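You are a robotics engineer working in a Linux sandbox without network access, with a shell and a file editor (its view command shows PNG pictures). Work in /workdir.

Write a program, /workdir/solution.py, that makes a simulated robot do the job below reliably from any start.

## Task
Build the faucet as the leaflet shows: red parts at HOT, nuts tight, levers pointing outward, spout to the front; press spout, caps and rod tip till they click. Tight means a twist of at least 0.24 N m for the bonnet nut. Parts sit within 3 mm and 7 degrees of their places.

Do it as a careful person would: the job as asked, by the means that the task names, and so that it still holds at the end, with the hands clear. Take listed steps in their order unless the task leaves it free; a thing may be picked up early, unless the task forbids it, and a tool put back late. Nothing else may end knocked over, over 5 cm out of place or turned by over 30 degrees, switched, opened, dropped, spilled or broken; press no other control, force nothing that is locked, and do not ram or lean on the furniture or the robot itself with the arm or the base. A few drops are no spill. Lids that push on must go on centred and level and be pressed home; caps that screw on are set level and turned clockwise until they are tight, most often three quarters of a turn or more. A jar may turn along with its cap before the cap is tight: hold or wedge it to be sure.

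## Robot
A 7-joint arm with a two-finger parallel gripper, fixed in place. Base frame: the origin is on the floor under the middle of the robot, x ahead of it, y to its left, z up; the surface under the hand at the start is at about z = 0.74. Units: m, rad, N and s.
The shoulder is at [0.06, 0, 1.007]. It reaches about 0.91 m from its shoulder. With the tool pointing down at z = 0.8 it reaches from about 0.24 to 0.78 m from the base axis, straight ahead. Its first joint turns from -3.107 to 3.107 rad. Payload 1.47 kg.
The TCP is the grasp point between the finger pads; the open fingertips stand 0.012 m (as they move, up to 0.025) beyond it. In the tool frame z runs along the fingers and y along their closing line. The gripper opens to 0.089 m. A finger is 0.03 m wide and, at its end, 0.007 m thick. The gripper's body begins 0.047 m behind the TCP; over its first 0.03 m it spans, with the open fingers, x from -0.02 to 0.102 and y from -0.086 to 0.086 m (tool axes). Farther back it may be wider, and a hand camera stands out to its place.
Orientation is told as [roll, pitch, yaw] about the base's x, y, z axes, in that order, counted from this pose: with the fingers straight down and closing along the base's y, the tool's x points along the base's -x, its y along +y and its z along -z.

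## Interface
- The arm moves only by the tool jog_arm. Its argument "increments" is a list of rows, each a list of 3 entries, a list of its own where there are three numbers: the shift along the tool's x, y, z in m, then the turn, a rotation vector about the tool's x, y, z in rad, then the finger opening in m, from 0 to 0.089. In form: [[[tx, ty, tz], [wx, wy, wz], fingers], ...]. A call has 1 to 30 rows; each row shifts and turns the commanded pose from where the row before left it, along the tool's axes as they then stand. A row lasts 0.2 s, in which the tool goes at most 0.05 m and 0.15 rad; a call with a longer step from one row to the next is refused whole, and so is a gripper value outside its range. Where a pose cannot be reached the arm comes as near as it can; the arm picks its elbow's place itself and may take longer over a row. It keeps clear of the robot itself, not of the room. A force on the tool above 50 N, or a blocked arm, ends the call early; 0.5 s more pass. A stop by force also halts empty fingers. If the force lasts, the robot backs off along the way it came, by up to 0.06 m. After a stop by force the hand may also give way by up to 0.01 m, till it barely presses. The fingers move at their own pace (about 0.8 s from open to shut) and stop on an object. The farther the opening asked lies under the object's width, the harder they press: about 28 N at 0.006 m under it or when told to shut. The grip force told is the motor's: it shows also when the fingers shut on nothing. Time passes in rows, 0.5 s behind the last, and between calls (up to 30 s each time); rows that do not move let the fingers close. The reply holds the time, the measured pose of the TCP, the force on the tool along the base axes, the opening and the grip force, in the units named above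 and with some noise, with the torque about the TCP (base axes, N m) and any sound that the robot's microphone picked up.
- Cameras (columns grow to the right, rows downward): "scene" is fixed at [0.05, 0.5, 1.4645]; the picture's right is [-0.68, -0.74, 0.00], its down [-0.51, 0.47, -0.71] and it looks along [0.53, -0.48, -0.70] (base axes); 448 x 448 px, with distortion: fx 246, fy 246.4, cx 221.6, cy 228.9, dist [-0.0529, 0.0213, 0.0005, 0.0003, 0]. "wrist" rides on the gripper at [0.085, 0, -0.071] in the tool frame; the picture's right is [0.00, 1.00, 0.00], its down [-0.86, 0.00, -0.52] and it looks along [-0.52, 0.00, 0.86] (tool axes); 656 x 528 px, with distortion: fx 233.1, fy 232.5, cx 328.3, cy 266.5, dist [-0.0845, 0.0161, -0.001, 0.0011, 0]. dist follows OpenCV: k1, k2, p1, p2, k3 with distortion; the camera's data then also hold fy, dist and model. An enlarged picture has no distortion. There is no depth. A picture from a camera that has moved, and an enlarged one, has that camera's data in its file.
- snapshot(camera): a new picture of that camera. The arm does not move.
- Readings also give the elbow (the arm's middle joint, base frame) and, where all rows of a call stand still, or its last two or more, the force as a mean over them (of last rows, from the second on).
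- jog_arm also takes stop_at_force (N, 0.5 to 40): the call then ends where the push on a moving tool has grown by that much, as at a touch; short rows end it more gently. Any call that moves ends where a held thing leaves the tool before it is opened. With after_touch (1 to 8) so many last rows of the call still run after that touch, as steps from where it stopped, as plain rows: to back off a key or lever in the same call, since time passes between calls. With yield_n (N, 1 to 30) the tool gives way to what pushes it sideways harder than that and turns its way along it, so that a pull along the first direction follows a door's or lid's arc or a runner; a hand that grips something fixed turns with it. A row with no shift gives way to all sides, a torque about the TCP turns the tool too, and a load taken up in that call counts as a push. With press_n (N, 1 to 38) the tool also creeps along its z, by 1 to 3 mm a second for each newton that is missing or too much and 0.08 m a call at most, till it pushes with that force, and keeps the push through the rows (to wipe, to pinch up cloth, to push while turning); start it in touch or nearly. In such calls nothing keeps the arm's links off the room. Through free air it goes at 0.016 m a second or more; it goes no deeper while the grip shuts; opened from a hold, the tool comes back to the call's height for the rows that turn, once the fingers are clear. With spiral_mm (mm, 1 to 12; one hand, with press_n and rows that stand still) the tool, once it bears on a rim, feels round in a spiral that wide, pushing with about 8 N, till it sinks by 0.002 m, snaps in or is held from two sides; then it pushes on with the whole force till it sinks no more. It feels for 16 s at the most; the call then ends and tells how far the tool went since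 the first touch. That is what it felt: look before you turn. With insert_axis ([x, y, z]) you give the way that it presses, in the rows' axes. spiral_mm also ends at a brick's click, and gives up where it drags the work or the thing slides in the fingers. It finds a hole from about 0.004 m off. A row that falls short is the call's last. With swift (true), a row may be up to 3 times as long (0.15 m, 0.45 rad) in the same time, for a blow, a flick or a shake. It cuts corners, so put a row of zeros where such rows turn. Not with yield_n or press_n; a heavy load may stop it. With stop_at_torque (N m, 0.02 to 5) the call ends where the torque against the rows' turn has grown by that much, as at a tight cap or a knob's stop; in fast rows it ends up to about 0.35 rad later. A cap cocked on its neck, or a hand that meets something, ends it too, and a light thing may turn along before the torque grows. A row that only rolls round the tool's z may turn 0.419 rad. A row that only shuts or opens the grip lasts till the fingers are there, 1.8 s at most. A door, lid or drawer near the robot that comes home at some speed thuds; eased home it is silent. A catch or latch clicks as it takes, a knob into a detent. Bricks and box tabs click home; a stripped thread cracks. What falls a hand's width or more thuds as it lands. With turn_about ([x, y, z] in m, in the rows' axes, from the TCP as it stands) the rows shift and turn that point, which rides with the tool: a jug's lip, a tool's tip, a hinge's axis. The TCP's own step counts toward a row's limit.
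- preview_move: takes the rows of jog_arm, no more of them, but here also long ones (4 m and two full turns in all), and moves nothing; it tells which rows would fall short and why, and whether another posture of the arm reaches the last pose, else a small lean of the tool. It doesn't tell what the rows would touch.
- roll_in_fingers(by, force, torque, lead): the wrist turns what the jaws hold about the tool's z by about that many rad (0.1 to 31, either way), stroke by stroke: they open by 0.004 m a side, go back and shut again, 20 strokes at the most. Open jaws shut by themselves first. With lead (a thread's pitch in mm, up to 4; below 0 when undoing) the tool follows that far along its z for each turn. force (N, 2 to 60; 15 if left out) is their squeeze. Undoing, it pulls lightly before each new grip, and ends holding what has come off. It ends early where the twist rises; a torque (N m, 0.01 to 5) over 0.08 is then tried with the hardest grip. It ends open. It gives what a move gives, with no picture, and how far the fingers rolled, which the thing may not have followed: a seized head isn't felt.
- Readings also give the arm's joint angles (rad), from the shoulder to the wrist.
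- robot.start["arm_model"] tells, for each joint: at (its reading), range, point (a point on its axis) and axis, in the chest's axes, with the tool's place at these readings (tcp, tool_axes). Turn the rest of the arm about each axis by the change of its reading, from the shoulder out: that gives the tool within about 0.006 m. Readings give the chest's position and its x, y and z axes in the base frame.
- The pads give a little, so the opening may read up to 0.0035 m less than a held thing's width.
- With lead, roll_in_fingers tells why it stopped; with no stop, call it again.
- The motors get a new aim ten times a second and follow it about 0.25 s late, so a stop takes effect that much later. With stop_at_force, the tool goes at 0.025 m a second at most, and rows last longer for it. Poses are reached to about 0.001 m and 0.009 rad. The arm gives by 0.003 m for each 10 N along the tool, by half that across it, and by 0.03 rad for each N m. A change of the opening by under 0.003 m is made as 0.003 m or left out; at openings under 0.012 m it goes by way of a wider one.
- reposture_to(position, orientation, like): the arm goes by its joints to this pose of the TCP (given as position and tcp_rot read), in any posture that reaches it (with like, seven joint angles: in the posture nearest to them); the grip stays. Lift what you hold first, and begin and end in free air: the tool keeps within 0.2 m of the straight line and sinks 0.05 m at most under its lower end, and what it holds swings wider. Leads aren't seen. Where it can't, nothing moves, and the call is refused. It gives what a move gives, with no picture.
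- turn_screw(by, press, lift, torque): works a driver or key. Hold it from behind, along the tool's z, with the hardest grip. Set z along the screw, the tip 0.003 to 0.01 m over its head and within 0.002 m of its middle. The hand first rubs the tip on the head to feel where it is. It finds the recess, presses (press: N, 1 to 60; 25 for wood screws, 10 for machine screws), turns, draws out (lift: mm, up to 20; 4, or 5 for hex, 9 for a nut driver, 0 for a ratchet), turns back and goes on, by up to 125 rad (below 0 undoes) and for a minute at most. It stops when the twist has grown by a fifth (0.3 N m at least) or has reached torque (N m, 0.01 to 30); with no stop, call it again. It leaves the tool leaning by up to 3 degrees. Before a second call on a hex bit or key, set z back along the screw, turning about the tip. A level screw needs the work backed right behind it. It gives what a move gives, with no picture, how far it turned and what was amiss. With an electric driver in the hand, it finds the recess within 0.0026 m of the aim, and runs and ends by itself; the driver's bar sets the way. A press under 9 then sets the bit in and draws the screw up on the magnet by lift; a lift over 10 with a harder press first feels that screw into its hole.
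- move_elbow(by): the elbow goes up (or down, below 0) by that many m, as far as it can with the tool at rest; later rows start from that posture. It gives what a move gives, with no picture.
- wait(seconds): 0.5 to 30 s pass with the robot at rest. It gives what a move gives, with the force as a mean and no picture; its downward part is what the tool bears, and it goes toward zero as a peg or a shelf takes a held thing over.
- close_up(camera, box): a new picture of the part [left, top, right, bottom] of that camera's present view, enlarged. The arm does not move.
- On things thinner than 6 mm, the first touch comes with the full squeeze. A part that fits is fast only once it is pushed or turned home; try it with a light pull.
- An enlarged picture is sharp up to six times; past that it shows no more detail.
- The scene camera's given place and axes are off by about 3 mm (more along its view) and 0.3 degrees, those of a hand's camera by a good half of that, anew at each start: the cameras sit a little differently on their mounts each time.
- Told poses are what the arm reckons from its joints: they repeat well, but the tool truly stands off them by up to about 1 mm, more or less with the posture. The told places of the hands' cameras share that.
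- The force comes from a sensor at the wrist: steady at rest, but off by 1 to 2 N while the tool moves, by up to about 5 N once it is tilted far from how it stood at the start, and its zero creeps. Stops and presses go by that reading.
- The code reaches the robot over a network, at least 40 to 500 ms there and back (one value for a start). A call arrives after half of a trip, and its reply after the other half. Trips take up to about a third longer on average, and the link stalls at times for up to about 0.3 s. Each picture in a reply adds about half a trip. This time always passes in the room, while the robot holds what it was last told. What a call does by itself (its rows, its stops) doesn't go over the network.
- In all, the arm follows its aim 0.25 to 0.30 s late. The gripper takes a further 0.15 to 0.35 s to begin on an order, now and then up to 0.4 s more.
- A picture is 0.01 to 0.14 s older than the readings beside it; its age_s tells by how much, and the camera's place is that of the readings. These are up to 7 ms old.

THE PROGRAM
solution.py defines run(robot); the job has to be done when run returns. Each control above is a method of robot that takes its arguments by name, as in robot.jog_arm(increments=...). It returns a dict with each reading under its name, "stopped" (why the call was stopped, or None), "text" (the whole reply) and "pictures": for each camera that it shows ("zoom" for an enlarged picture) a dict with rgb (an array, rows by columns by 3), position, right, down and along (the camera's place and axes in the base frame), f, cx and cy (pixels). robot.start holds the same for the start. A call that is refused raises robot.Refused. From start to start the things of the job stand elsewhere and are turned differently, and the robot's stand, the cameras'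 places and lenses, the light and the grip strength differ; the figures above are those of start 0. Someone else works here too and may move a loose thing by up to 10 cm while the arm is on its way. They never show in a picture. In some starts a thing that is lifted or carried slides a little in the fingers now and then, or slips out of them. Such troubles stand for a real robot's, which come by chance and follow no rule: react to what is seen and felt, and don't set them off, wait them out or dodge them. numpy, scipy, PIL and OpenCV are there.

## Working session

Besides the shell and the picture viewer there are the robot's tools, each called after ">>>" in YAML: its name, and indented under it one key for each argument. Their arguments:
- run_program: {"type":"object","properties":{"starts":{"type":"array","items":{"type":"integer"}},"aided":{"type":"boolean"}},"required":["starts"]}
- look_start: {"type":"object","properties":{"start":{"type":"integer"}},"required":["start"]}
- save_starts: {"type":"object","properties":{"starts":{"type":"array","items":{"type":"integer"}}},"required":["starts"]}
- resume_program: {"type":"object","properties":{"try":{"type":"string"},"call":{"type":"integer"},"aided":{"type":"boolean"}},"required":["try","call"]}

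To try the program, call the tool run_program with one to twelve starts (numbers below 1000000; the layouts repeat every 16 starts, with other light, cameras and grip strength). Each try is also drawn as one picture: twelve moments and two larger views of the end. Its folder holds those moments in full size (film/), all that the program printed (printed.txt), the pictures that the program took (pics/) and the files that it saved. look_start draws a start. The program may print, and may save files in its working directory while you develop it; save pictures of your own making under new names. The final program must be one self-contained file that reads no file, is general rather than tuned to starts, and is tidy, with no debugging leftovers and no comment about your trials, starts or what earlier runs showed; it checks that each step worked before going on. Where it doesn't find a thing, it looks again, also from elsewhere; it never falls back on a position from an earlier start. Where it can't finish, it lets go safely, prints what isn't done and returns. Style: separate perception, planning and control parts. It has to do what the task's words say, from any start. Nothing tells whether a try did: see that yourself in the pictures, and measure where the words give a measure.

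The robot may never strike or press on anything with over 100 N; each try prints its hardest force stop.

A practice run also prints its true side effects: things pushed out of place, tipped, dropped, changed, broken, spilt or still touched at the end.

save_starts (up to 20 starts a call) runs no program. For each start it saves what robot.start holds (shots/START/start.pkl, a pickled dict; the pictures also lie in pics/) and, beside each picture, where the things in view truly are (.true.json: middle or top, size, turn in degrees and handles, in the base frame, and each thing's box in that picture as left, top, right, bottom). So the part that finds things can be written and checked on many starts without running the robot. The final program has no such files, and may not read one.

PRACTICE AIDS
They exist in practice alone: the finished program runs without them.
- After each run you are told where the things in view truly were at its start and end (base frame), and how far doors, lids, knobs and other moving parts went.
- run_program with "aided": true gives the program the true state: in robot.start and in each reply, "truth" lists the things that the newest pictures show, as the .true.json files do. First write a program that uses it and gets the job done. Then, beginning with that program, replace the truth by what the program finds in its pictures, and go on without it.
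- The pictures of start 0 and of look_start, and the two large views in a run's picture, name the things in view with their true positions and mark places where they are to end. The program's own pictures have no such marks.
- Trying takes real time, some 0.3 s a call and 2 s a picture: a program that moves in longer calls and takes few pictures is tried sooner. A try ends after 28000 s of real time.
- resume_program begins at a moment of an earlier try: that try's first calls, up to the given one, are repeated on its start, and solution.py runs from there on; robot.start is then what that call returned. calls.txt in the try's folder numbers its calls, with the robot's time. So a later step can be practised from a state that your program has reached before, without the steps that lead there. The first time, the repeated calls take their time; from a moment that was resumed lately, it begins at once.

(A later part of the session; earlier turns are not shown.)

```bash
cd /workdir && wc -l src/* && cat /tmp/p2.py && cat dev/debug.py
```

```text
  182 src/a_geometry.py
   97 src/a_models.py
  193 src/b_vision.py
  198 src/c_perception.py
  198 src/c_search.py
  322 src/d_planning.py
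  155 src/e_control.py
  580 src/f_job.py
 1925 total
exec(open('/tmp/d1.py').read().split('if __name__')[0])
class B: pass
def plan(kind,pose,mat,things,hot='left'):
    deck=mat.deck; steps=leaflet('left','right'); step=next(s for s in steps if s.kind==kind.name)
    seated=[(KINDS[s.kind].mesh,deck@FITTINGS[s.fitting][1]@upright([0,0,s.height*MM],s.headings[0]*DEG)) for s in steps[:steps.index(step)]]
    later={s.kind for s in steps[steps.index(step)+1:]}
    o=Obstacles(mat,deck,things[:4]+seated+things[4:])
    seats=[deck@FITTINGS[step.fitting][1]@upright([0,0,step.height*MM],h*DEG) for h in step.headings]
    H=Handler.__new__(Handler); H.kind=kind; H.part=None; H.bench=B(); H.bench.obstacles=lambda p:o
    holder=kind.holder and Part(kind.holder,upright(deck({'spout':[-.08,-.34,0],'rod':[-.045,.31,0]}.get(kind.name,[.05,.2,0]))))
    H.free_holder=lambda:holder
    out=[]
    for _ in range(4):
        t0=time.time(); t=plan_transfer(o,kind,pose,seats); direct=t is not None
        if not t: t=plan_detour(o,kind,pose,seats,H.rests())
        if not t: out.append(f'NONE shove={bool(plan_shove(o,kind,pose))} {time.time()-t0:.0f}s'); break
        seat,_=plan_seat(o,kind,t.grip,t.seats); L=lambda p:round(np.linalg.norm(lean_of(p@t.grip))/DEG)
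        out.append(f"{'SEAT' if direct else 'rest%d+%d'%(seat.tilt/DEG,round((bottom(kind,seat)-deck.t[2])/MM))} c={t.cost:.1f} lean {L(pose)}>{L(seat)} {time.time()-t0:.0f}s")
        if direct: break
        pose=mat.rest(kind.mesh,seat); pose=upright(pose.t,pose.yaw) if pose.tilt<.1 else pose
        if not kind.sides and pose.tilt>.1: x=unit(np.cross(Z,pose.axis)); pose=Pose(pose.t,np.c_[x,np.cross(pose.axis,x),pose.axis])
    return out
if __name__=='__main__':
  for f in sorted(glob.glob('/workdir/runs/029_start*/o*_drop.pkl'))[int(sys.argv[1])::2]:
    d,mat,kind,t,things=load(f)
    if sys.argv[2:] and kind.name.split()[-1] not in sys.argv[2:] or t['tilt']<10: continue
    cache=f[:-4]+'.fit'
    if not os.path.exists(cache):
        vs=[mkview(x) for x in d['views']]
        for v in vs: v.blockers=things[:4]+[(SLAB,mat.deck)]
        p,s=fit_loose(vs,kind,Pose(*pickle.load(open(f[:-4]+'.guess','rb'))),mat,things[:4],True); pickle.dump((p.t,p.R),open(cache,'wb'))
    p=Pose(*pickle.load(open(cache,'rb')))
    keep=things[:4]+[x for x in things[4:] if x[0] in (SPOUT,WIDE_CUP.mesh,TALL_CUP.mesh,PEG.mesh)]
    print(f[23:-9],kind.name.split()[-1],t['tilt'],' | '.join(plan(kind,p,mat,keep)),flush=True)


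# ---- development only ----
import time as _time, traceback as _tb, pickle as _pk, sys as _sys
np.set_printoptions(suppress=True, linewidth=200)
_N = [0]; _T0 = _time.time(); _B = []; _TRUTH = {}
def _log(*a):
    b = _B[0] if _B else None
    print(f"[{_CALLS[0]}|{b.arm.reply['time']:.0f}]" if b else '', *a, flush=True, file=open('log.txt', 'a'))
_CALLS = [0]
def _dump(views, mesh, pose, tag):
    ims = []
    for v in views:
        im = v.rgb[..., ::-1].copy()
        for p in v.outline(mesh, pose, 220)[1]: cv2.circle(im, tuple(int(round(c * 16)) for c in p), 14, (255, 0, 255), -1, cv2.LINE_AA, 4)
        ims.append(cv2.resize(im, (492, 396), interpolation=cv2.INTER_AREA))
    _N[0] += 1; cv2.imwrite(f'o{_N[0]:03d}_{tag}.jpg', np.hstack(ims))
def _name(mesh):
    return next((k.lower() for k, v in globals().items() if v is mesh and k.isupper()), 'mesh')
def _true(mesh, pose):
    c = pose(mesh.centre); key = {'bell': 'bell', 'cap': 'cap', 'tip': 'tip', 'rod': 'lift rod'}.get(_name(mesh), _name(mesh))
    T = [t for t in _TRUTH.get('now', []) if key in t['name']]
    if not T: return ''
    t = min(T, key=lambda t: np.linalg.norm(c - t['centre']))
    return f"err {((c - t['centre']) / MM).round(1)} tilt {t.get('tilt')} yaw {t.get('yaw')}"
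_refine = refine
def refine(views, mesh, pose, *a, **k):
    p, s = _refine(views, mesh, pose, *a, **k)
    who = _sys._getframe(1).f_code.co_name
    if who in ('take', 'check', 'sight'):
        R = _B[0].arm.pose.R
        _log(f"  {who} {_name(mesh)} s={s:.2f} d(tool)={((p(mesh.centre) - pose(mesh.centre)) @ R / MM).round(1)} r={(turn_vector(p.R @ pose.R.T) @ R / DEG).round(1)}", _true(mesh, p))
        _dump(views, mesh, p, f'{who}_{_name(mesh)}')
    return p, s
_fit_resting = fit_loose
def fit_loose(views, kind, guess, mat, *a, **k):
    p, s = _fit_resting(views, kind, guess, mat, *a, **k)
    _log(f"  locate {kind.name} s={s:.2f} at {(p.t / MM).round(1)} moved {((p(kind.mesh.centre) - guess(kind.mesh.centre)) / MM).round(1)} tilt {p.tilt / DEG:.1f} yaw {p.yaw / DEG:.0f}", _true(kind.mesh, p))
    _dump(views, kind.mesh, p, 'locate_' + _name(kind.mesh))
    _pk.dump(dict(views=[(v.rgb, v.f, v.centre, v.camera.t, v.camera.R) for v in views], guess=(guess.t, guess.R), pose=(p.t, p.R), kind=kind.name, mat=(mat.frame.t, mat.frame.R, mat.half, mat.tint, mat.table_tint), truth=_TRUTH.get('now')), open(f'o{_N[0]:03d}_locate.pkl', 'wb')) if kind.mesh in (SPOUT, BELL, ROD) or s < 0.55 else None
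    return p, s
_plan_transfer = plan_transfer
def plan_transfer(o, kind, pose, seats, *a, **k):
    t = _time.time(); r = _plan_transfer(o, kind, pose, seats, *a, **k)
    if 'limit' in k: return r
    if r:
        h = pose @ r.grip; lean, roll = lean_of(h), roll_of(h)
        _log(f"  plan cost {r.cost:.2f} grip-lean {np.arccos(min(1,-r.grip.axis[2])) / DEG:.0f} lean {np.linalg.norm(lean) / DEG:.0f} roll {roll:.2f} at {(r.grip.inverse().t / MM).round(1)} open {r.opening / MM:.0f} ({_time.time() - t:.1f}s)")
    else: _log('  no plan', f'({_time.time() - t:.1f}s)')
    return r
def _wrap(cls, name, after):
    old = getattr(cls, name)
    def f(self, *a, **k):
        r = old(self, *a, **k); after(self, r, *a, **k); return r
    setattr(cls, name, f)
_note = Arm.note
def _note2(self, reply, aim=None):
    if reply.get('heard'): _log('    heard', reply['heard'], 'F', reply['contact_force'])
    if reply.get('stopped') and 'changed by as much' not in reply['stopped']: _log('    stopped:', reply['stopped'])
    _note(self, reply, aim)
Arm.note = _note2
def _felt(s, r, goal, *a, **k):
    if not r: _log(f'    touch {((s.pose.t - goal.t) / MM).round(1)} F {s.force.round(1)}')
_wrap(Arm, 'feel', _felt)
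_wrap(Arm, 'grip', lambda s, r, w: _log(f'    grip {s.width / MM:.1f} of {w / MM:.1f} F {s.force.round(1)} {s.reply["finger_force"]}N'))
_wrap(Arm, 'press', lambda s, r, f, *a, **k: _log(f'    pressed {f} rest F {s.force.round(1)} z {s.pose.t[2]:.4f}'))
_wrap(Arm, 'unwind', lambda s, r: _log('    unwound', np.round(s.reply['joint angles'], 2)))
_wrap(Handler, 'shove', lambda s, r: _log('    SHOVED'))
_wrap(Handler, 'set_down', lambda s, r, h, o: _log(f'    SET DOWN tilt {s.part.pose.tilt / DEG:.0f} lean {np.linalg.norm(lean_of(h)) / DEG:.0f}'))
_wrap(Arm, 'screw', lambda s, r, *a, **k: _log(f'    screw {r} z {s.pose.t[2]:.4f}'))
def _spotted(s, r, views, spots, kinds, *a, **k):
    _log('spot', [(p.kind.name, round(float(p.score), 2), (s.deck.inverse()(p.centre)[:2] / MM).round().astype(int).tolist()) for p in s.parts if p.kind in kinds and not p.seated], 'missing', [k.name for k in kinds if s.missing(k)])
    _N[0] += 1
    _pk.dump(dict(views=[(v.rgb, v.f, v.centre, v.camera.t, v.camera.R, 0, 0) for v in views], deck=(s.deck.t, s.deck.R), mat=(s.mat.frame.t, s.mat.frame.R, s.mat.half, s.mat.tint, s.mat.table_tint), truth=_TRUTH.get('now')), open(f'o{_N[0]:03d}_survey.pkl', 'wb'))
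_wrap(Bench, 'spot', _spotted)
_fit = Fitter.run
def _fit2(self):
    _log(f'STEP {self.step} real {_time.time() - _T0:.0f}s')
    return _fit(self)
Fitter.run = _fit2
_tinit = Trouble.__init__
def _tinit2(self, *a):
    _log('TROUBLE', *a, 'at', _B[0].arm.pose.t.round(3), 'in', [f.name for f in _tb.extract_stack()[-6:-1]]); _tinit(self, *a)
Trouble.__init__ = _tinit2
_fit_in_hand = fit_in_hand
def fit_in_hand(view, kind, hand, held):
    h, s = _fit_in_hand(view, kind, hand, held); mesh = kind.mesh
    _log(f"  in_hand {_name(mesh)} s={s:.2f} d(tool)={((h(mesh.centre) - held(mesh.centre)) / MM).round(1)} r={(turn_vector(h.R @ held.R.T) / DEG).round(1)}", _true(mesh, hand @ h))
    _dump([view], mesh, hand @ h, 'in_hand_' + _name(mesh))
    if s < 0.55 or np.linalg.norm(h.t - held.t) > 2 * MM: _pk.dump(dict(view=(view.rgb, view.f, view.centre, view.camera.t, view.camera.R), hand=(hand.t, hand.R), held=(held.t, held.R), mesh=_name(mesh), width=_B[0].arm.width, truth=_TRUTH.get('now')), open(f'o{_N[0]:03d}_hand.pkl', 'wb'))
    return h, s
_fit_nearby = fit_nearby
def fit_nearby(view, mesh, pose):
    p, s = _fit_nearby(view, mesh, pose); who = _sys._getframe(1).f_code.co_name
    _log(f"  {who} {_name(mesh)} s={s:.2f} d(tool)={((p(mesh.centre) - pose(mesh.centre)) @ _B[0].arm.pose.R / MM).round(1)}", _true(mesh, p) if who == 'take' else '')
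    _dump([view], mesh, p, who + '_' + _name(mesh)); return p, s
_fit_on_post = fit_on_post
def fit_on_post(views, kind, seat):
    p, s = _fit_on_post(views, kind, seat); off = seat.inverse() @ p
    _log(f"  on_post {kind.name} s={s:.2f} off {(off.t / MM).round(1)} tilt {off.tilt / DEG:.0f}", _true(kind.mesh, p))
    _dump(views, kind.mesh, p, 'on_post'); return p, s
_init = Bench.__init__
def _init2(self, robot, *a):
    _init(self, robot, *a); _B[:] = [self]
Bench.__init__ = _init2
class _Robot:
    def __init__(self, robot): self._r = robot
    def __getattr__(self, name):
        f = getattr(self._r, name)
        if not callable(f) or isinstance(f, type): return f
        def g(**k):
            _CALLS[0] += 1; r = f(**k)
            if isinstance(r, dict) and r.get('truth'): _TRUTH['now'] = r['truth']['things'] if isinstance(r['truth'], dict) else r['truth']
            return r
        return g
_run = run
def run(robot):
    try: _run(_Robot(robot))
    except SystemExit: pass
    import resource; _log(f'END real {_time.time() - _T0:.0f}s cpu {_time.process_time():.0f}s {resource.getrusage(0).ru_maxrss // 1024}MB')
```

```bash
cd /workdir && cat src/a_geometry.py src/a_models.py
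```

```text
"""Assembles a three-hole faucet in the order of its leaflet.

The file has five parts: geometry and part models, perception, planning, control, and the job itself.
"""
import itertools
from contextlib import suppress
from dataclasses import dataclass
from functools import cache, cached_property

import cv2
import numpy as np
from scipy.optimize import least_squares
from scipy.spatial import cKDTree
from scipy.spatial.transform import Rotation

# ======================================================================================================
# Geometry and part models
# ======================================================================================================

MM = 1e-3
DEG = np.pi / 180
X, Y, Z = np.eye(3)


def unit(v):
    return v / (np.linalg.norm(v, axis=-1, keepdims=True) + 1e-12)


def wrap(angle, period=2 * np.pi):
    return (angle + period / 2) % period - period / 2


def turn(rotation_vector):
    return Rotation.from_rotvec(rotation_vector).as_matrix()


def turn_vector(matrix):
    return Rotation.from_matrix(matrix).as_rotvec()


def swing(a, b):
    """Rotation vector of the shortest turn from direction a to direction b."""
    axis = np.cross(a, b)
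    if np.linalg.norm(axis) < 1e-9:
        axis = np.cross(a, X if abs(a[0]) < 0.9 else Y) * 1e-9
    return unit(axis / np.linalg.norm(axis)) * np.arctan2(np.linalg.norm(axis), np.dot(a, b))


class Pose:
    """A rigid transform, or a stack of them."""

    def __init__(self, t=(0, 0, 0), R=None):
        self.t = np.array(t, float)
        self.R = np.eye(3) if R is None else np.array(R, float)

    def __matmul__(self, other):
        return Pose(self(other.t), self.R @ other.R)

    def __call__(self, points):
        return np.asarray(points) @ self.R.T + self.t

    def __getitem__(self, index):
        return Pose(self.t[index], self.R[index])

    def inverse(self):
        return Pose(-self.R.T @ self.t, self.R.T)

    def shifted(self, by):
        return Pose(self.t + by, self.R)

    def turned(self, rotation_vector, about=None):
        about, R = self.t if about is None else about, turn(rotation_vector)
        return Pose(about + R @ (self.t - about), R @ self.R)

    @property
    def axis(self):
        return self.R[..., 2]

    @property
    def tilt(self):
        return np.arccos(np.clip(self.R[2, 2], -1, 1))

    @property
    def yaw(self):
        level = turn(swing(self.axis, Z)) @ self.R
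        return np.arctan2(level[1, 0], level[0, 0])


def upright(t, yaw=0.0):
    return Pose(t, turn(Z * yaw))


def lathe(profile, sides=40):
    """Rings of a solid of revolution; the (radius, height) profile in mm has the solid on its left."""
    r, z = np.array(profile, float).T[:, :, None] * MM
    a = (np.arange(sides) + 0.5) * 2 * np.pi / sides
    return np.stack([r * np.cos(a), r * np.sin(a), z + 0 * a], -1)


def square(profile):
    """Like lathe, for a square section; the profile gives half widths."""
    return lathe([(w * np.sqrt(2), z) for w, z in profile], 4)


def box(x, y, z):
    """Rings of a box with the given extents in mm."""
    low, high = np.array([x, y, z], float).T * MM
    return (low + high) / 2 + square([(0, -1), (1, -1), (1, 1), (0, 1)]) / MM * (high - low) / 2


def tube(path, sides=32):
    """Rings of a tube with a closed far end, along a path of (x, z, radius) in mm."""
    steps = unit(np.diff(np.array(path, float)[:, :2], axis=0))
    headings = np.arctan2(*np.vstack([steps[:1], steps[1:] + steps[:-1], steps[-1:]]).T)
    rings = [Pose([x * MM, 0, z * MM], turn(Y * heading))(lathe([(r, 0)], sides)[0])
             for (x, z, r), heading in zip(path, headings)]
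    return np.array([*rings, np.tile(rings[-1].mean(0), (sides, 1))])


class Mesh:
    """A quad mesh joined from stacks of rings; folds sharper than `sharp` show as lines in a picture."""

    def __init__(self, *stacks, sharp=30 * DEG):
        self.stacks = stacks
        vertices, quads, edges, sides = [], [], [], []
        for rings in stacks:
            corner = sum(map(len, vertices)) + np.arange(rings[..., 0].size).reshape(rings.shape[:2])
            face = sum(map(len, quads)) + np.arange(corner[1:].size).reshape(corner[1:].shape)
            after = np.roll(corner, -1, 1)
            vertices.append(rings.reshape(-1, 3))
            quads.append(np.stack([corner[:-1], after[:-1], after[1:], corner[1:]], -1).reshape(-1, 4))
            edges += [np.stack([corner[1:-1], after[1:-1]], -1), np.stack([corner[:-1], corner[1:]], -1)]
            sides += [np.stack([face[:-1], face[1:]], -1), np.stack([np.roll(face, 1, 1), face], -1)]
            if np.allclose(rings[0], rings[-1]):
                edges.append(np.stack([corner[0], after[0]], -1))
                sides.append(np.stack([face[-1], face[0]], -1))
        self.vertices = np.vstack(vertices)
        self.quads = q = self.vertices[np.vstack(quads)]
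        self.edges = self.vertices[np.vstack([e.reshape(-1, 2) for e in edges])]
        self.sides = np.vstack([s.reshape(-1, 2) for s in sides])
        self.normals = unit(np.cross(q[:, 2] - q[:, 0], q[:, 3] - q[:, 1]) / MM ** 2)
        self.sharp = self.normals[self.sides].prod(1).sum(-1) < np.cos(sharp)
        low, high = self.vertices.min(0), self.vertices.max(0)
        self.centre = (low + high) / 2
        self.radius = np.linalg.norm(self.vertices - self.centre, axis=1).max()

    def faces_toward(self, eye):
        return ((eye - self.quads.mean(1)) * self.normals).sum(-1) > 0

    def hides(self, eye, points):
        """Which points lie behind this mesh as seen from the eye."""
        front = self.faces_toward(eye)
        corners, normals, rays = self.quads[front] - eye, self.normals[front], points - eye
        walls = np.cross(corners, np.roll(corners, -1, 1))
        behind = rays @ normals.T < (corners[:, 0] * normals).sum(-1) - 0.15 * MM
        for k in range(4):
            behind &= rays @ walls[:, k].T <= 0
        return behind.any(1)

    def outline(self, eye, count):
        """Points on the folds and contours that the eye sees, and the lines' directions there."""
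        front = self.faces_toward(eye)[self.sides]
        edges = self.edges[front.any(1) & (self.sharp | ~front.all(1))]
        steps = edges[:, 1] - edges[:, 0]
        lengths = np.linalg.norm(np.cross(steps, unit(edges[:, 0] - eye)), axis=1) + 1e-12
        ends = np.cumsum(lengths)
        marks = (np.arange(count) + 0.5) * ends[-1] / count
        k = np.searchsorted(ends, marks)
        points = edges[k, 1] - steps[k] * ((ends[k] - marks) / lengths[k])[:, None]
        seen = ~self.hides(eye, points)
        return points[seen], unit(steps[k])[seen]

    @cached_property
    def surface(self):
        """Points spread over the surface."""
        points, spacing = [], 3 * MM
        for a, b, c, d in self.quads:
            u, v = (np.linspace(0, 1, 2 + int(np.linalg.norm(side) / spacing))[:, None] for side in (c - d, d - a))
            near, far = a + u * (b - a), d + u * (c - d)
            points.append((near + v[:, None] * (far - near)).reshape(-1, 3))
        points = np.vstack(points)
        return points[np.unique(np.round(points / spacing), axis=0, return_index=True)[1]]


# Parts stand on z = 0 with their axis along z; a lever's handle and the spout's nose point along x.
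RING = Mesh(lathe([(20, 0), (25.5, 0), (25.5, 10), (19.9, 10), (19.2, 9.3), (19.2, 0.7), (20, 0)]))
CARTRIDGE = Mesh(lathe([(0, 0), (8.8, 0), (8.8, 26), (5.9, 26), (5.9, 51), (5.1, 51.8), (0, 51.8)], 32),
                 square([(3.7, 51.8), (3.7, 67.4), (0, 67.4)]),
                 lathe([(2, 67.4), (2, 72), (1.1, 73), (0, 73)], 16),
                 box((-12.7, 12.7), (-3.3, 3.3), (17.8, 21.8)))
NUT = Mesh(lathe([(15, 0), (17.85, 0), (17.85, 17.7), (7.3, 17.7), (6.6, 16.9), (6.6, 14), (15, 14), (15, 0)]))
BELL = Mesh(lathe([(19.5, 0), (22.5, 0), (22.5, 22), (21.6, 28), (13.8, 40.2), (11, 45), (6.7, 45), (6.7, 38),
                   (19.5, 22), (19.5, 0)]), sharp=50 * DEG)
LEVER = Mesh(lathe([(6.2, 0), (11, 0), (11, 16), (6.2, 16)]), square([(6.3, 16), (4.2, 16), (4.2, 0), (6.3, 0)]),
             Pose([0, 0, 7.8 * MM], turn(Y * np.pi / 2))(
                 lathe([(4.2, 10), (6.4, 50.6), (6.4, 58), (3.9, 62), (0, 62)], 24)), sharp=60 * DEG)
CAP = Mesh(lathe([(0, 6), (2.5, 6), (2.5, 0.7), (3.2, 0), (9, 0), (9, 10.2), (5.4, 12), (0, 13)]), sharp=40 * DEG)
ROD = Mesh(lathe([(0, 0), (4, 0), (4, 84), (2, 84), (2, 88.4), (1.3, 89.3), (0, 89.3)], 24))
TIP = Mesh(lathe([(0, 6), (2.3, 6), (2.3, 0.7), (3, 0), (8, 0), (8, 13.1), (4.8, 15), (0, 16)]), sharp=40 * DEG)
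SPOUT = Mesh(lathe([(0, 30), (9.5, 30), (9.5, 1.3), (10.8, 0), (22.5, 0), (22.5, 5.2), (16, 14.2), (14.9, 28),
                    (13.9, 52)]),
             tube([(0, 52, 13.8), (0.4, 60, 13.7), (2.9, 67.1, 13.7), (7.4, 73.6, 13.6), (13.5, 80, 13.3),
                   (21.1, 85.7, 12.8), (29.9, 90.2, 12.3), (39.7, 92.9, 11.9), (50, 93.5, 11.6), (60.5, 91.6, 11.4),
                   (70.6, 87, 11.2), (80, 79.2, 11.1), (88.2, 68.1, 10.9)], 24), sharp=60 * DEG)


def circle(radius, height):
    return lathe([(radius, height)], 10)[0]


def line(start, end):
    return np.linspace(start, end, 8) * MM


@dataclass(eq=False)
class Kind:
    """A kind of part: how many there are, how it looks, and where the fingers may hold it. Sizes are in mm."""
    name: str
    count: int
    mesh: Mesh
    colour: str
    marks: np.ndarray  # points that show this colour
    width: float = 0  # between the fingers
    band: tuple = (0, 0)  # the heights between which the fingers hold it
    falls: tuple = ()  # the tilts about x, in degrees, at which it can lie
    sides: int = 0  # from how many sides it looks alike; 0 for a round part
    holder: object = None  # the kind of thing that it stands in or on at first

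    def look(self, lying):
        """The colour and its marks. Upright chrome mirrors the mat, so only a hole in it shows; lying, it shines."""
        return ("chrome", circle(12, 14)) if lying and self.colour == "dark" else (self.colour, self.marks)


PEG = Kind("peg", 1, Mesh(lathe([(0, 0), (9, 0), (9, 21.1), (8.1, 22), (0, 22)])), "wood", circle(4, 20))
WIDE_CUP = Kind("wide cup", 2, Mesh(lathe([(9.3, 0), (15, 0), (15, 10), (9.3, 10), (9.3, 0)])), "wood", circle(12, 10))
TALL_CUP = Kind("tall cup", 1, Mesh(lathe([(4.5, 0), (11, 0), (11, 23), (4.5, 23), (4.5, 0)])), "wood", circle(8, 23))
KINDS = {kind.name: kind for kind in (
    Kind("nut", 2, NUT, "brass", circle(12, 17), 35.7, (3, 17.7), (90, 180)),
    *(Kind(f"{colour} cartridge", 1, CARTRIDGE, colour, line((0, 0, 16), (0, 0, 44)), 7.4, (53.5, 67), (90,), 2,
           WIDE_CUP) for colour in ("red", "blue")),
    *(Kind(f"{colour} cap", 1, CAP, colour, circle(4, 8), 18, (2, 10.2), (90, 180)) for colour in ("red", "blue")),
    Kind("ring", 3, RING, "black", circle(22.3, 9), 51, (2, 10)),
    Kind("lever", 2, LEVER, "brass", line((15, 0, 9), (57, 0, 9)), 23.6, (2.5, 16), (90,), 1),
    Kind("tip", 1, TIP, "brass", circle(4, 10), 16, (2, 13.1), (90, 180)),
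    Kind("rod", 1, ROD, "chrome", line((0, 0, 5), (0, 0, 88)), 8, (62, 84), (90,), 0, TALL_CUP),
    Kind("spout", 1, SPOUT, "chrome", SPOUT.stacks[1][1:-1].mean(1), 28.8, (35, 56), (96, -96), 1, PEG),
    Kind("bell", 2, BELL, "dark", circle(3, 45), 45, (6, 22), (90, 122, 180)))}

# The deck's frame lies on the mat under the spout's stub, with x to the rear.
SLAB = Mesh(box((-52, 52), (-145, 145), (0, 20)))
FLANGE = [(0, 20), (18.5, 20), (18.5, 22.7), (17.3, 24)]
VALVE = Mesh(lathe(FLANGE + [(14, 24), (14, 46), (10.5, 46), (9.5, 44.9), (9.5, 24), (0, 24)]))
STUB = Mesh(lathe(FLANGE + [(9, 24), (9, 54.5), (7.5, 56), (0, 56)]))
GUIDE = Mesh(lathe([(0, 20), (8, 20), (8, 42), (5.6, 42), (4.6, 40.8), (4.6, 24), (0, 24)]))
FITTINGS = {"left": (VALVE, Pose([0, 102 * MM, 0])), "right": (VALVE, Pose([0, -102 * MM, 0])),
            "stub": (STUB, Pose()), "guide": (GUIDE, Pose([37 * MM, 0, 0]))}
DECK = Mesh(*SLAB.stacks, *(pose(rings) for mesh, pose in FITTINGS.values() for rings in mesh.stacks))
SLAB_TOP = 20 * MM
DECK_BLOCKS = np.array([(52, 145, 20), (64, 30, 14), (30, 157, 14)]) * MM  # slab and cleats: half sizes and heights
TABLE_HEIGHT = 0.74
MAT_THICKNESS = 9 * MM

WIDEST = 0.089


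def fingertips(opening):
    """How far the fingertips stand beyond the TCP: the fingers swing on links 55 mm long."""
    return np.sqrt(0.055 ** 2 - (opening / 2 - 0.009) ** 2) - 0.030


def hand_boxes(opening):
    """The hand as boxes (x, y and z extents in mm) in the tool frame; fingers first."""
    gap, tip = opening / 2 / MM, fingertips(opening) / MM
    finger = [((-15, 15), (gap, gap + 7), (tip - 18, tip)), ((-15, 15), (gap, gap + 14), (tip - 40, tip - 16)),
              ((-15, 15), (gap + 3, gap + 27), (tip - 56, tip - 32)), ((-15, 15), (gap, gap + 42), (-85, tip - 52))]
    return np.array(finger + [(x, (-y[1], -y[0]), z) for x, y, z in finger] + [
        ((-21, 21), (-55, 55), (-80, -47)), ((-38, 38), (-58, 58), (-160, -80)), ((-62, -20), (-22, 22), (-140, -85)),
        ((66, 102), (-16, 16), (-92, -47)), ((20, 80), (-10, 10), (-135, -75)), ((-50, 50), (-50, 50), (-205, -160)),
        ((-110, 110), (-110, 110), (-290, -205))])
```

```bash
cd /workdir && cat src/b_vision.py src/c_perception.py
```

```text
# ======================================================================================================
# Perception: pictures and model fitting
# ======================================================================================================

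def told_pose(picture):
    axes = np.transpose([picture["right"], picture["down"], picture["along"]])
    return Pose(picture["position"], Rotation.from_matrix(axes).as_matrix())


class View:
    """An undistorted picture with the pose of its camera and the meshes that may block the sight."""

    def __init__(self, rgb, f, centre, camera, blockers=()):
        self.rgb, self.f, self.centre, self.camera, self.blockers = rgb, f, np.array(centre), camera, list(blockers)
        self.size, self.copies = np.array(rgb.shape[1::-1]), {}
        tone = cv2.GaussianBlur(np.sqrt(rgb.astype(np.float32) / 255 + 0.02), (0, 0), 1.0)
        self.gradients = [cv2.Sobel(tone, -1, *order, ksize=3) / 8 for order in ((1, 0), (0, 1))]
        grain = np.percentile(np.linalg.norm(self.gradients[0], axis=-1), 25)
        self.faint = 0.003 + 2 * min(grain, 0.002)

    @classmethod
    def of(cls, picture, camera=None, blockers=()):
        rgb, f, cx, cy = (picture[key] for key in ("rgb", "f", "cx", "cy"))
        if picture.get("dist") is not None:
            lens = [np.array([[f, 0, cx], [0, fy, cy], [0, 0, 1]]) for fy in (picture.get("fy", f), f)]
            rgb = cv2.undistort(rgb, lens[0], np.array(picture["dist"], float), None, lens[1])
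        return cls(rgb, f, (cx, cy), camera or told_pose(picture), blockers)

    def coarse(self, point, pixel):
        """The same view with pixels of the given size at a point."""
        factor = max(round(2 * pixel / self.pixel_size(point)) / 2, 1)
        if factor == 1:
            return self
        if factor not in self.copies:
            rgb = cv2.resize(self.rgb, None, fx=1 / factor, fy=1 / factor, interpolation=cv2.INTER_AREA)
            centre = (self.centre + 0.5) / factor - 0.5
            self.copies[factor] = View(rgb, self.f / factor, centre, self.camera, self.blockers)
        return self.copies[factor]

    def colours(self, points):
        """The picture's colours at a grid of points; black outside of it."""
        return cv2.remap(self.rgb, self.project(points).astype(np.float32), None, cv2.INTER_LINEAR)

    def project(self, points):
        local = (points - self.camera.t) @ self.camera.R
        return self.centre + self.f * local[..., :2] / np.maximum(local[..., 2:], 1e-3)

    def on_level(self, pixels, height):
        """Where the rays through the pixels meet a level plane."""
        flat = (np.asarray(pixels, float) - self.centre) / self.f
        rays = np.concatenate([flat, np.ones_like(flat[..., :1])], -1) @ self.camera.R.T
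        return self.camera.t + rays * (height - self.camera.t[2]) / np.minimum(rays[..., 2:], -1e-3)

    def pixel_size(self, point):
        return (point - self.camera.t) @ self.camera.axis / self.f

    def shows(self, points, margin=3):
        pixels = self.project(points)
        return ((pixels > margin) & (pixels < self.size - 1 - margin)).all(-1)

    def unblocked(self, points, margin=3):
        free = self.shows(points, margin)
        for mesh, pose in self.blockers:
            back = pose.inverse()
            free[free] = ~mesh.hides(back(self.camera.t), back(points[free]))
        return free

    def silhouette(self, things):
        """The pixels that the things cover, and a few around them."""
        mask = np.zeros(self.rgb.shape[:2], np.uint8)
        for mesh, pose in things:
            for quad in np.clip(self.project(pose(mesh.quads)), -1e4, 1e4).astype(np.int32):
                cv2.fillConvexPoly(mask, quad, 1)
        return cv2.dilate(mask, np.ones((7, 7))) > 0

    def outline(self, mesh, pose, count, margin=3):
        """The visible outline: its points in the mesh's frame, their pixels and the normals in the picture."""
        points, directions = mesh.outline(pose.inverse()(self.camera.t), count)
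        free = self.unblocked(pose(points), margin)
        points, directions = points[free], directions[free]
        pixels = self.project(pose(points))
        along = unit(self.project(pose(points + 0.1 * MM * directions)) - pixels)
        return points, pixels, along[:, ::-1] * [-1, 1]

    def edge_strength(self, pixels, normals):
        """How strongly the picture shows an edge across the normals, at pixels of shape (points, samples, 2)."""
        along = normals[:, None, ::-1] * [1, -1]
        gx, gy = (sum(cv2.remap(g, (pixels + k * along).astype(np.float32), None, cv2.INTER_LINEAR)
                      for k in (-2, 0, 2)) / 3 for g in self.gradients)
        nx, ny = normals.T[:, :, None, None]
        return np.maximum(np.linalg.norm(gx * nx + gy * ny, axis=-1) - np.linalg.norm(gy * nx - gx * ny, axis=-1), 0)

    def edges_near(self, pixels, normals, reach):
        """Offsets along the normals, and weights, of the three clearest edges within reach of each pixel."""
        offsets = np.arange(-reach - 1, reach + 1.5)
        g = self.edge_strength(pixels[:, None] + offsets[:, None] * normals[:, None], normals)
        before, here, after = g[:, :-2], g[:, 1:-1], g[:, 2:]
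        peaks = here * ((here >= before) & (here > after) & (here > self.faint / 2))
        exact = offsets[1:-1] + np.clip((before - after) / 2 / np.minimum(before - 2 * here + after, -1e-9), -1, 1)
        best = np.argsort(-peaks, axis=1)[:, :3]
        peaks = np.take_along_axis(peaks, best, 1)
        return np.take_along_axis(exact, best, 1), peaks / (peaks + self.faint)

    @cached_property
    def evidence(self):
        """For each of twelve directions, how clearly (in per cent) an edge with that normal passes each pixel."""
        (gx, gy), layers = self.gradients, []
        for angle in np.arange(12) * np.pi / 12:
            c, s = np.float32([np.cos(angle), np.sin(angle)])
            edge = np.linalg.norm(gx * c + gy * s, axis=-1) - 1.5 * np.linalg.norm(gy * c - gx * s, axis=-1)
            edge = np.maximum(edge - self.faint / 2, 0)
            edge = cv2.GaussianBlur(edge / (edge + 2 * self.faint), (0, 0), 0.8)
            layers.append(np.round(100 * edge - 60 * cv2.blur(edge, (17, 17))).astype(np.int8))
        return np.pad(np.array(layers)[:, 1:-1, 1:-1], ((0, 0), (1, 1), (1, 1)))

    def match(self, mesh, pose, shifts, count=90):
        """How well the outline lies on edges, for each of the shifts of the pose."""
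        points, _, normals = self.outline(mesh, pose, count, margin=-self.size.max())
        if len(points) < count / 4:
            return np.zeros(len(shifts))
        layers = np.round(np.arctan2(normals[:, 1], normals[:, 0]) * 12 / np.pi).astype(int) % 12
        pixels = np.clip(np.round(self.project(pose(points) + shifts[:, None])).astype(int), 0, self.size - 1)
        return self.evidence[layers, pixels[..., 1], pixels[..., 0]].mean(1) / 100


def disc(radius, step):
    """Level shifts that fill a disc."""
    steps = np.arange(-int(radius / step), int(radius / step) + 1) * step
    shifts = np.array([(x, y, 0) for x in steps for y in steps])
    return shifts[np.linalg.norm(shifts, axis=1) <= radius]


def search(views, mesh, poses, shifts):
    """Slides each pose over the shifts. Returns each one's best place with its score, the best first."""
    found = []
    for pose in poses:
        scores = np.mean([view.match(mesh, pose, shifts) for view in views], 0)
        found.append((scores.max(), pose.shifted(shifts[scores.argmax()])))
    return sorted(found, key=lambda item: -item[0])


@dataclass
class Trace:
    """Outline points of a model paired with the edges found beside them in one view."""
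    view: View
    points: np.ndarray
    pixels: np.ndarray
    normals: np.ndarray
    offsets: np.ndarray
    weights: np.ndarray

    def misses(self, pixels, tolerance):
        """Distance in pixels from each point to its likeliest edge, and the weight that pair deserves."""
        gaps = ((pixels - self.pixels) * self.normals).sum(-1)[:, None] - self.offsets
        weights = self.weights * np.exp(-0.5 * (gaps / tolerance) ** 2)
        rows, best = np.arange(len(gaps)), weights.argmax(1)
        return gaps[rows, best], weights[rows, best]


def trace(view, mesh, pose, reach, count=500):
    points, pixels, normals = view.outline(mesh, pose, count)
    if len(points) < 10:
        return None
    return Trace(view, points, pixels, normals, *view.edges_near(pixels, normals, reach))


def refine(views, mesh, pose, spread, frame=np.eye(3), reaches=(10, 5, 3), expected=None):
    """Fits a pose to the edges in the views. `spread` tells how far it may shift along and turn about the
    axes of `frame` from the expected pose. Returns the pose and the share of the outline that was found."""
    expected = expected or pose
    pivot, prior = mesh.centre, np.diag(1 / np.maximum(spread, 1e-7) ** 2)
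    traces = []
    for reach in reaches:
        traces = [t for t in (trace(view, mesh, pose, reach) for view in views) if t]
        for tolerance in np.geomspace(reach * 0.7, max(reach * 0.25, 0.8), 5):
            off = np.r_[(pose(pivot) - expected(pivot)) @ frame, turn_vector(pose.R @ expected.R.T) @ frame]
            normal, pull = prior.copy(), prior @ off
            for t in traces:
                world, camera = pose(t.points), t.view.camera
                pixels = t.view.project(world)
                gaps, weights = t.misses(pixels, tolerance)
                slant = ((pixels - t.view.centre) * t.normals).sum(-1)
                push = np.c_[t.view.f * t.normals, -slant] @ camera.R.T / ((world - camera.t) @ camera.axis)[:, None]
                jacobian = np.c_[push @ frame, np.cross(world - pose(pivot), push) @ frame]
                weights = weights * 0.25 / tolerance ** 2
                normal += jacobian.T @ (jacobian * weights[:, None])
                pull += jacobian.T @ (gaps * weights)
            step = -np.linalg.solve(normal, pull)
            pose = pose.turned(frame @ step[3:], pose(pivot)).shifted(frame @ step[:3])
    found = [t.misses(t.view.project(pose(t.points)), 1.5)[1] for t in traces]
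    return pose, float(np.concatenate(found).mean()) if found else 0.0


# ======================================================================================================
# Perception: the mat, the deck and the loose parts
# ======================================================================================================

def grid(frame, xs, ys):
    """Points on a frame's level plane, with x running down the rows."""
    x, y = np.meshgrid(xs, ys, indexing="ij")
    return frame(np.stack([x, y, 0 * x], -1))


def tints(rgb):
    """The log ratios of red and of blue to green, and the brightness."""
    r, g, b = np.moveaxis(np.log(rgb.astype(np.float32) + 6), -1, 0)
    return np.stack([r - g, b - g, rgb.max(-1) / 255], -1)


def largest_blob(mask):
    count, labels, stats, _ = cv2.connectedComponentsWithStats(mask.astype(np.uint8))
    return labels == 1 + stats[1:, cv2.CC_STAT_AREA].argmax() if count > 1 else mask > 0


def opened(mask, size):
    return cv2.morphologyEx(mask.astype(np.uint8), cv2.MORPH_OPEN, np.ones((size, size))) > 0


def rectangle_around(points):
    """The frame and half sizes of the tightest level rectangle; its x runs across it, away from the robot."""
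    centre, sizes, angle = cv2.minAreaRect(points[:, :2].astype(np.float32))
    yaw = angle * DEG + np.pi / 2 * (sizes[0] > sizes[1])
    yaw = azimuth(centre) + wrap(yaw - azimuth(centre), np.pi)
    return upright([*centre, points[0, 2]], yaw), np.sort(sizes) / 2


def beyond_edges(frame, half, points):
    """How far points lie outside a level rectangle, along its x and along its y."""
    return abs(frame.inverse()(points)[..., :2]) - half


@dataclass
class Mat:
    """The teal mat: its frame and half sizes, its own and the table's tints as the camera shows them, and the
    deck on it with a picture of its bare top."""
    frame: Pose
    half: np.ndarray
    tint: np.ndarray
    table_tint: np.ndarray = None
    deck: Pose = None
    bare_deck: View = None

    def covers(self, points, margin=0.0):
        return beyond_edges(self.frame, self.half, points).max(-1) < margin

    def height_at(self, points):
        """The height of the table, the mat or the deck."""
        on_deck = beyond_edges(self.deck, DECK_BLOCKS[:, :2], points[..., None, :]).max(-1) < 0
        return self.frame.t[2] - MAT_THICKNESS * ~self.covers(points) + (on_deck * DECK_BLOCKS[:, 2]).max(-1)

    def rest(self, mesh, pose):
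        """The pose raised or lowered until the part just touches the ground."""
        points = pose(mesh.surface)
        return pose.shifted(Z * (self.height_at(points) - points[:, 2]).max())

    def hover(self, mesh, pose):
        """How far a pose is from one in which the part could rest: it needs ground on all sides of its middle."""
        points = pose(mesh.surface)
        gaps = points[:, 2] - self.height_at(points)
        sides = (points - points.mean(0)) @ unit(circle(1, 0)).T > -mesh.radius / 4
        return max(-gaps.min(), *(gaps[side].min() for side in sides.T))

    def nearest_edge(self, point):
        """The outward direction at the nearest edge of the mat or the deck, and how far off that edge is."""
        frame, half = min((self.frame, self.half), (self.deck, DECK_BLOCKS[0, :2]),
                          key=lambda top: abs(beyond_edges(*top, point).max()))
        beyond = beyond_edges(frame, half, point)
        outward = frame.R[:, beyond.argmax()]
        return outward * np.sign((point - frame.t) @ outward), abs(beyond.max())

    def hides_deck(self, view):
        """Where a picture shows something else than the grain of the deck's top."""
        points = view.on_level(np.indices(view.size).T, self.deck.t[2] + SLAB_TOP)
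        on_top = beyond_edges(self.deck, DECK_BLOCKS[0, :2], points).max(-1) < -2 * MM
        if not on_top.any():
            return on_top

        def mean(image, size):
            return cv2.GaussianBlur(image, (0, 0), size / max(view.pixel_size(self.deck.t), 0.3 * MM))

        now, before = (np.log(np.float32(rgb).mean(-1) + 6) for rgb in (view.rgb, self.bare_deck.colours(points)))
        now, before = (mean(image, 0.7 * MM) - mean(image, 3 * MM) for image in (now, before))
        return on_top & (mean(now * before, 2 * MM) + 3e-4 < 0.25 * mean(now ** 2 + before ** 2, 2 * MM))

    def shown_by(self, rgb):
        red, blue, light = np.moveaxis(tints(rgb) - [*self.tint[:2], 0], -1, 0)
        return (abs(red) < 0.07) & (abs(blue) < 0.12) & (light > 0.15)


def find_mat(view, height):
    """The mat is the greenest large area in the picture. Returns None if there is none."""
    cell = 0.003
    points = grid(Pose([0, 0, height]), np.arange(-0.6, 1.2, cell), np.arange(-1.1, 1.1, cell))
    rgb = cv2.medianBlur(view.colours(points), 5)
    lit = tints(rgb)[rgb.max(-1) > 55]
    greenest = lit[np.argsort(lit[:, 0])[:int(0.15 / cell ** 2)]]
    mat = Mat(Pose(), np.zeros(2), np.median(greenest, 0))
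    area = largest_blob(opened(mat.shown_by(rgb), 7))
    if area.sum() * cell ** 2 < 0.1:
        return None
    return Mat(*rectangle_around(points[area]), np.median(tints(rgb[area]), 0))


def trim_mat(views, mat, deck):
    """The mat with its edges measured in close pictures; they run along those of the deck."""
    steps = np.arange(-0.35, 0.25, MM), np.arange(-0.55, 0.55, MM)
    points = grid(deck, *steps)
    colours = np.array([view.colours(points) for view in views])
    area = np.any([mat.shown_by(rgb) for rgb in colours], 0)
    shares = area.mean(1), area.mean(0)
    ends = np.array([step[share > share.max() / 3][[0, -1]] for step, share in zip(steps, shares)])
    mat = Mat(deck @ Pose([*ends.mean(1), 0]), np.diff(ends)[:, 0] / 2 + MM, mat.tint)
    beside = colours[:, mat.covers(points, 0.03) & ~mat.covers(points, 0.01)]
    mat.table_tint, mat.deck = np.median(tints(beside[beside.any(-1)]), 0), deck
    mat.bare_deck = max(views, key=lambda view: view.shows(deck(SLAB.surface)).sum())
    return mat


def find_slab(view, mat):
    """The deck's rough pose: it is the one big thing on the mat. Returns None if there is none of its size."""
    points = grid(mat.frame.shifted(Z * 20 * MM), *(np.arange(0.02 - h, h - 0.02, 0.002) for h in mat.half))
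    other = ~opened(mat.shown_by(cv2.medianBlur(view.colours(points), 3)), 5) & view.shows(points)
    other = largest_blob(opened(other, 35))
    if other.any():
        frame, size = rectangle_around(points[other])
        if np.allclose(size, SLAB.vertices.max(0)[:2], atol=0.025):
            return frame.shifted(-Z * 20 * MM)
    return None


def fit_deck(view, rough):
    """Refines the deck's rough pose in a picture of all of it."""
    poses = [rough.turned(Z * angle) for angle in np.arange(-6, 6.1, 1.5) * DEG]
    pose = search([view.coarse(rough.t, 1.2 * MM)], DECK, poses, disc(0.035, 2 * MM))[0][1]
    return refine([view], DECK, pose, [0.01, 0.01, 0, 0, 0, 0.03], reaches=(8, 5, 3))


def red_side(view, deck):
    """Which valve the red label stands at, and which the blue. Returns None if the labels do not show."""
    redness = []
    for side in (1, -1):
        red, blue, _ = np.moveaxis(tints(view.colours(grid(
            deck.shifted(Z * SLAB_TOP), np.arange(-50, 50) * MM, side * np.arange(50, 140) * MM))), -1, 0)
        redness.append(opened((red > 0.6) & (blue > -0.25), 2).sum() - opened((red < -0.2) & (blue > 0.3), 2).sum())
    if redness[0] * redness[1] >= 0:
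        return None
    return ("left", "right") if redness[0] > 0 else ("right", "left")


def calibrate(sightings, mount, deck, deck_height):
    """Finds the camera's true mount and the deck's pose from sightings of the fittings: each holds the hand's
    pose, a point in the deck's frame and that point as the camera saw it."""
    def unpack(p):
        return mount @ Pose(p[:3], turn(p[3:6])), deck.shifted(p[6:9]).turned(Z * p[9])

    def residuals(p):
        camera, frame = unpack(p)
        found = np.array([(hand @ camera).inverse()(frame(point)) for hand, point, _ in sightings])
        seen = np.array([seen for _, _, seen in sightings])
        across, along = found - seen * found[:, 2:] / seen[:, 2:], found[:, 2] / seen[:, 2] - 1
        return np.r_[across[:, :2].ravel() / (0.3 * MM), along / 0.003, p[:3] / (3 * MM), p[3:6] / 0.005,
                     (frame.t[2] - deck_height) / (0.3 * MM)]

    return unpack(least_squares(residuals, np.zeros(10), loss="soft_l1", x_scale=MM).x)


class Eye:
    """The hand's camera."""

    def __init__(self, robot, arm):
        self.robot, self.arm = robot, arm
        self.lens = robot.snapshot(camera="wrist")["pictures"]["wrist"]
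        self.mount = arm.pose.inverse() @ told_pose(self.lens)

    def wide(self):
        return View.of(self.robot.snapshot(camera="wrist")["pictures"]["wrist"], self.arm.pose @ self.mount)

    def look(self, point, radius, blockers=()):
        """An enlarged picture of a ball around a point."""
        camera, lens = self.arm.pose @ self.mount, self.lens
        local = camera.inverse()(point)
        slope = local[:2] / local[2]
        bent = slope * np.polyval([lens["dist"][1], lens["dist"][0], 1], slope @ slope)
        size = np.array(lens["rgb"].shape[1::-1])
        half = size / size[1] * np.clip(radius * lens["f"] / local[2], size[1] / 12, size[1] / 2 - 1)
        middle = np.clip(lens["f"] * bent + [lens["cx"], lens["cy"]], half, size - 1 - half)
        reply = self.robot.close_up(camera="wrist", box=[int(v) for v in (*(middle - half), *(middle + half))])
        hand = Mesh(*(box(*extents) for extents in hand_boxes(self.arm.width)[:9]))
        return View.of(reply["pictures"]["zoom"], camera, [(hand, self.arm.pose), *blockers])
```

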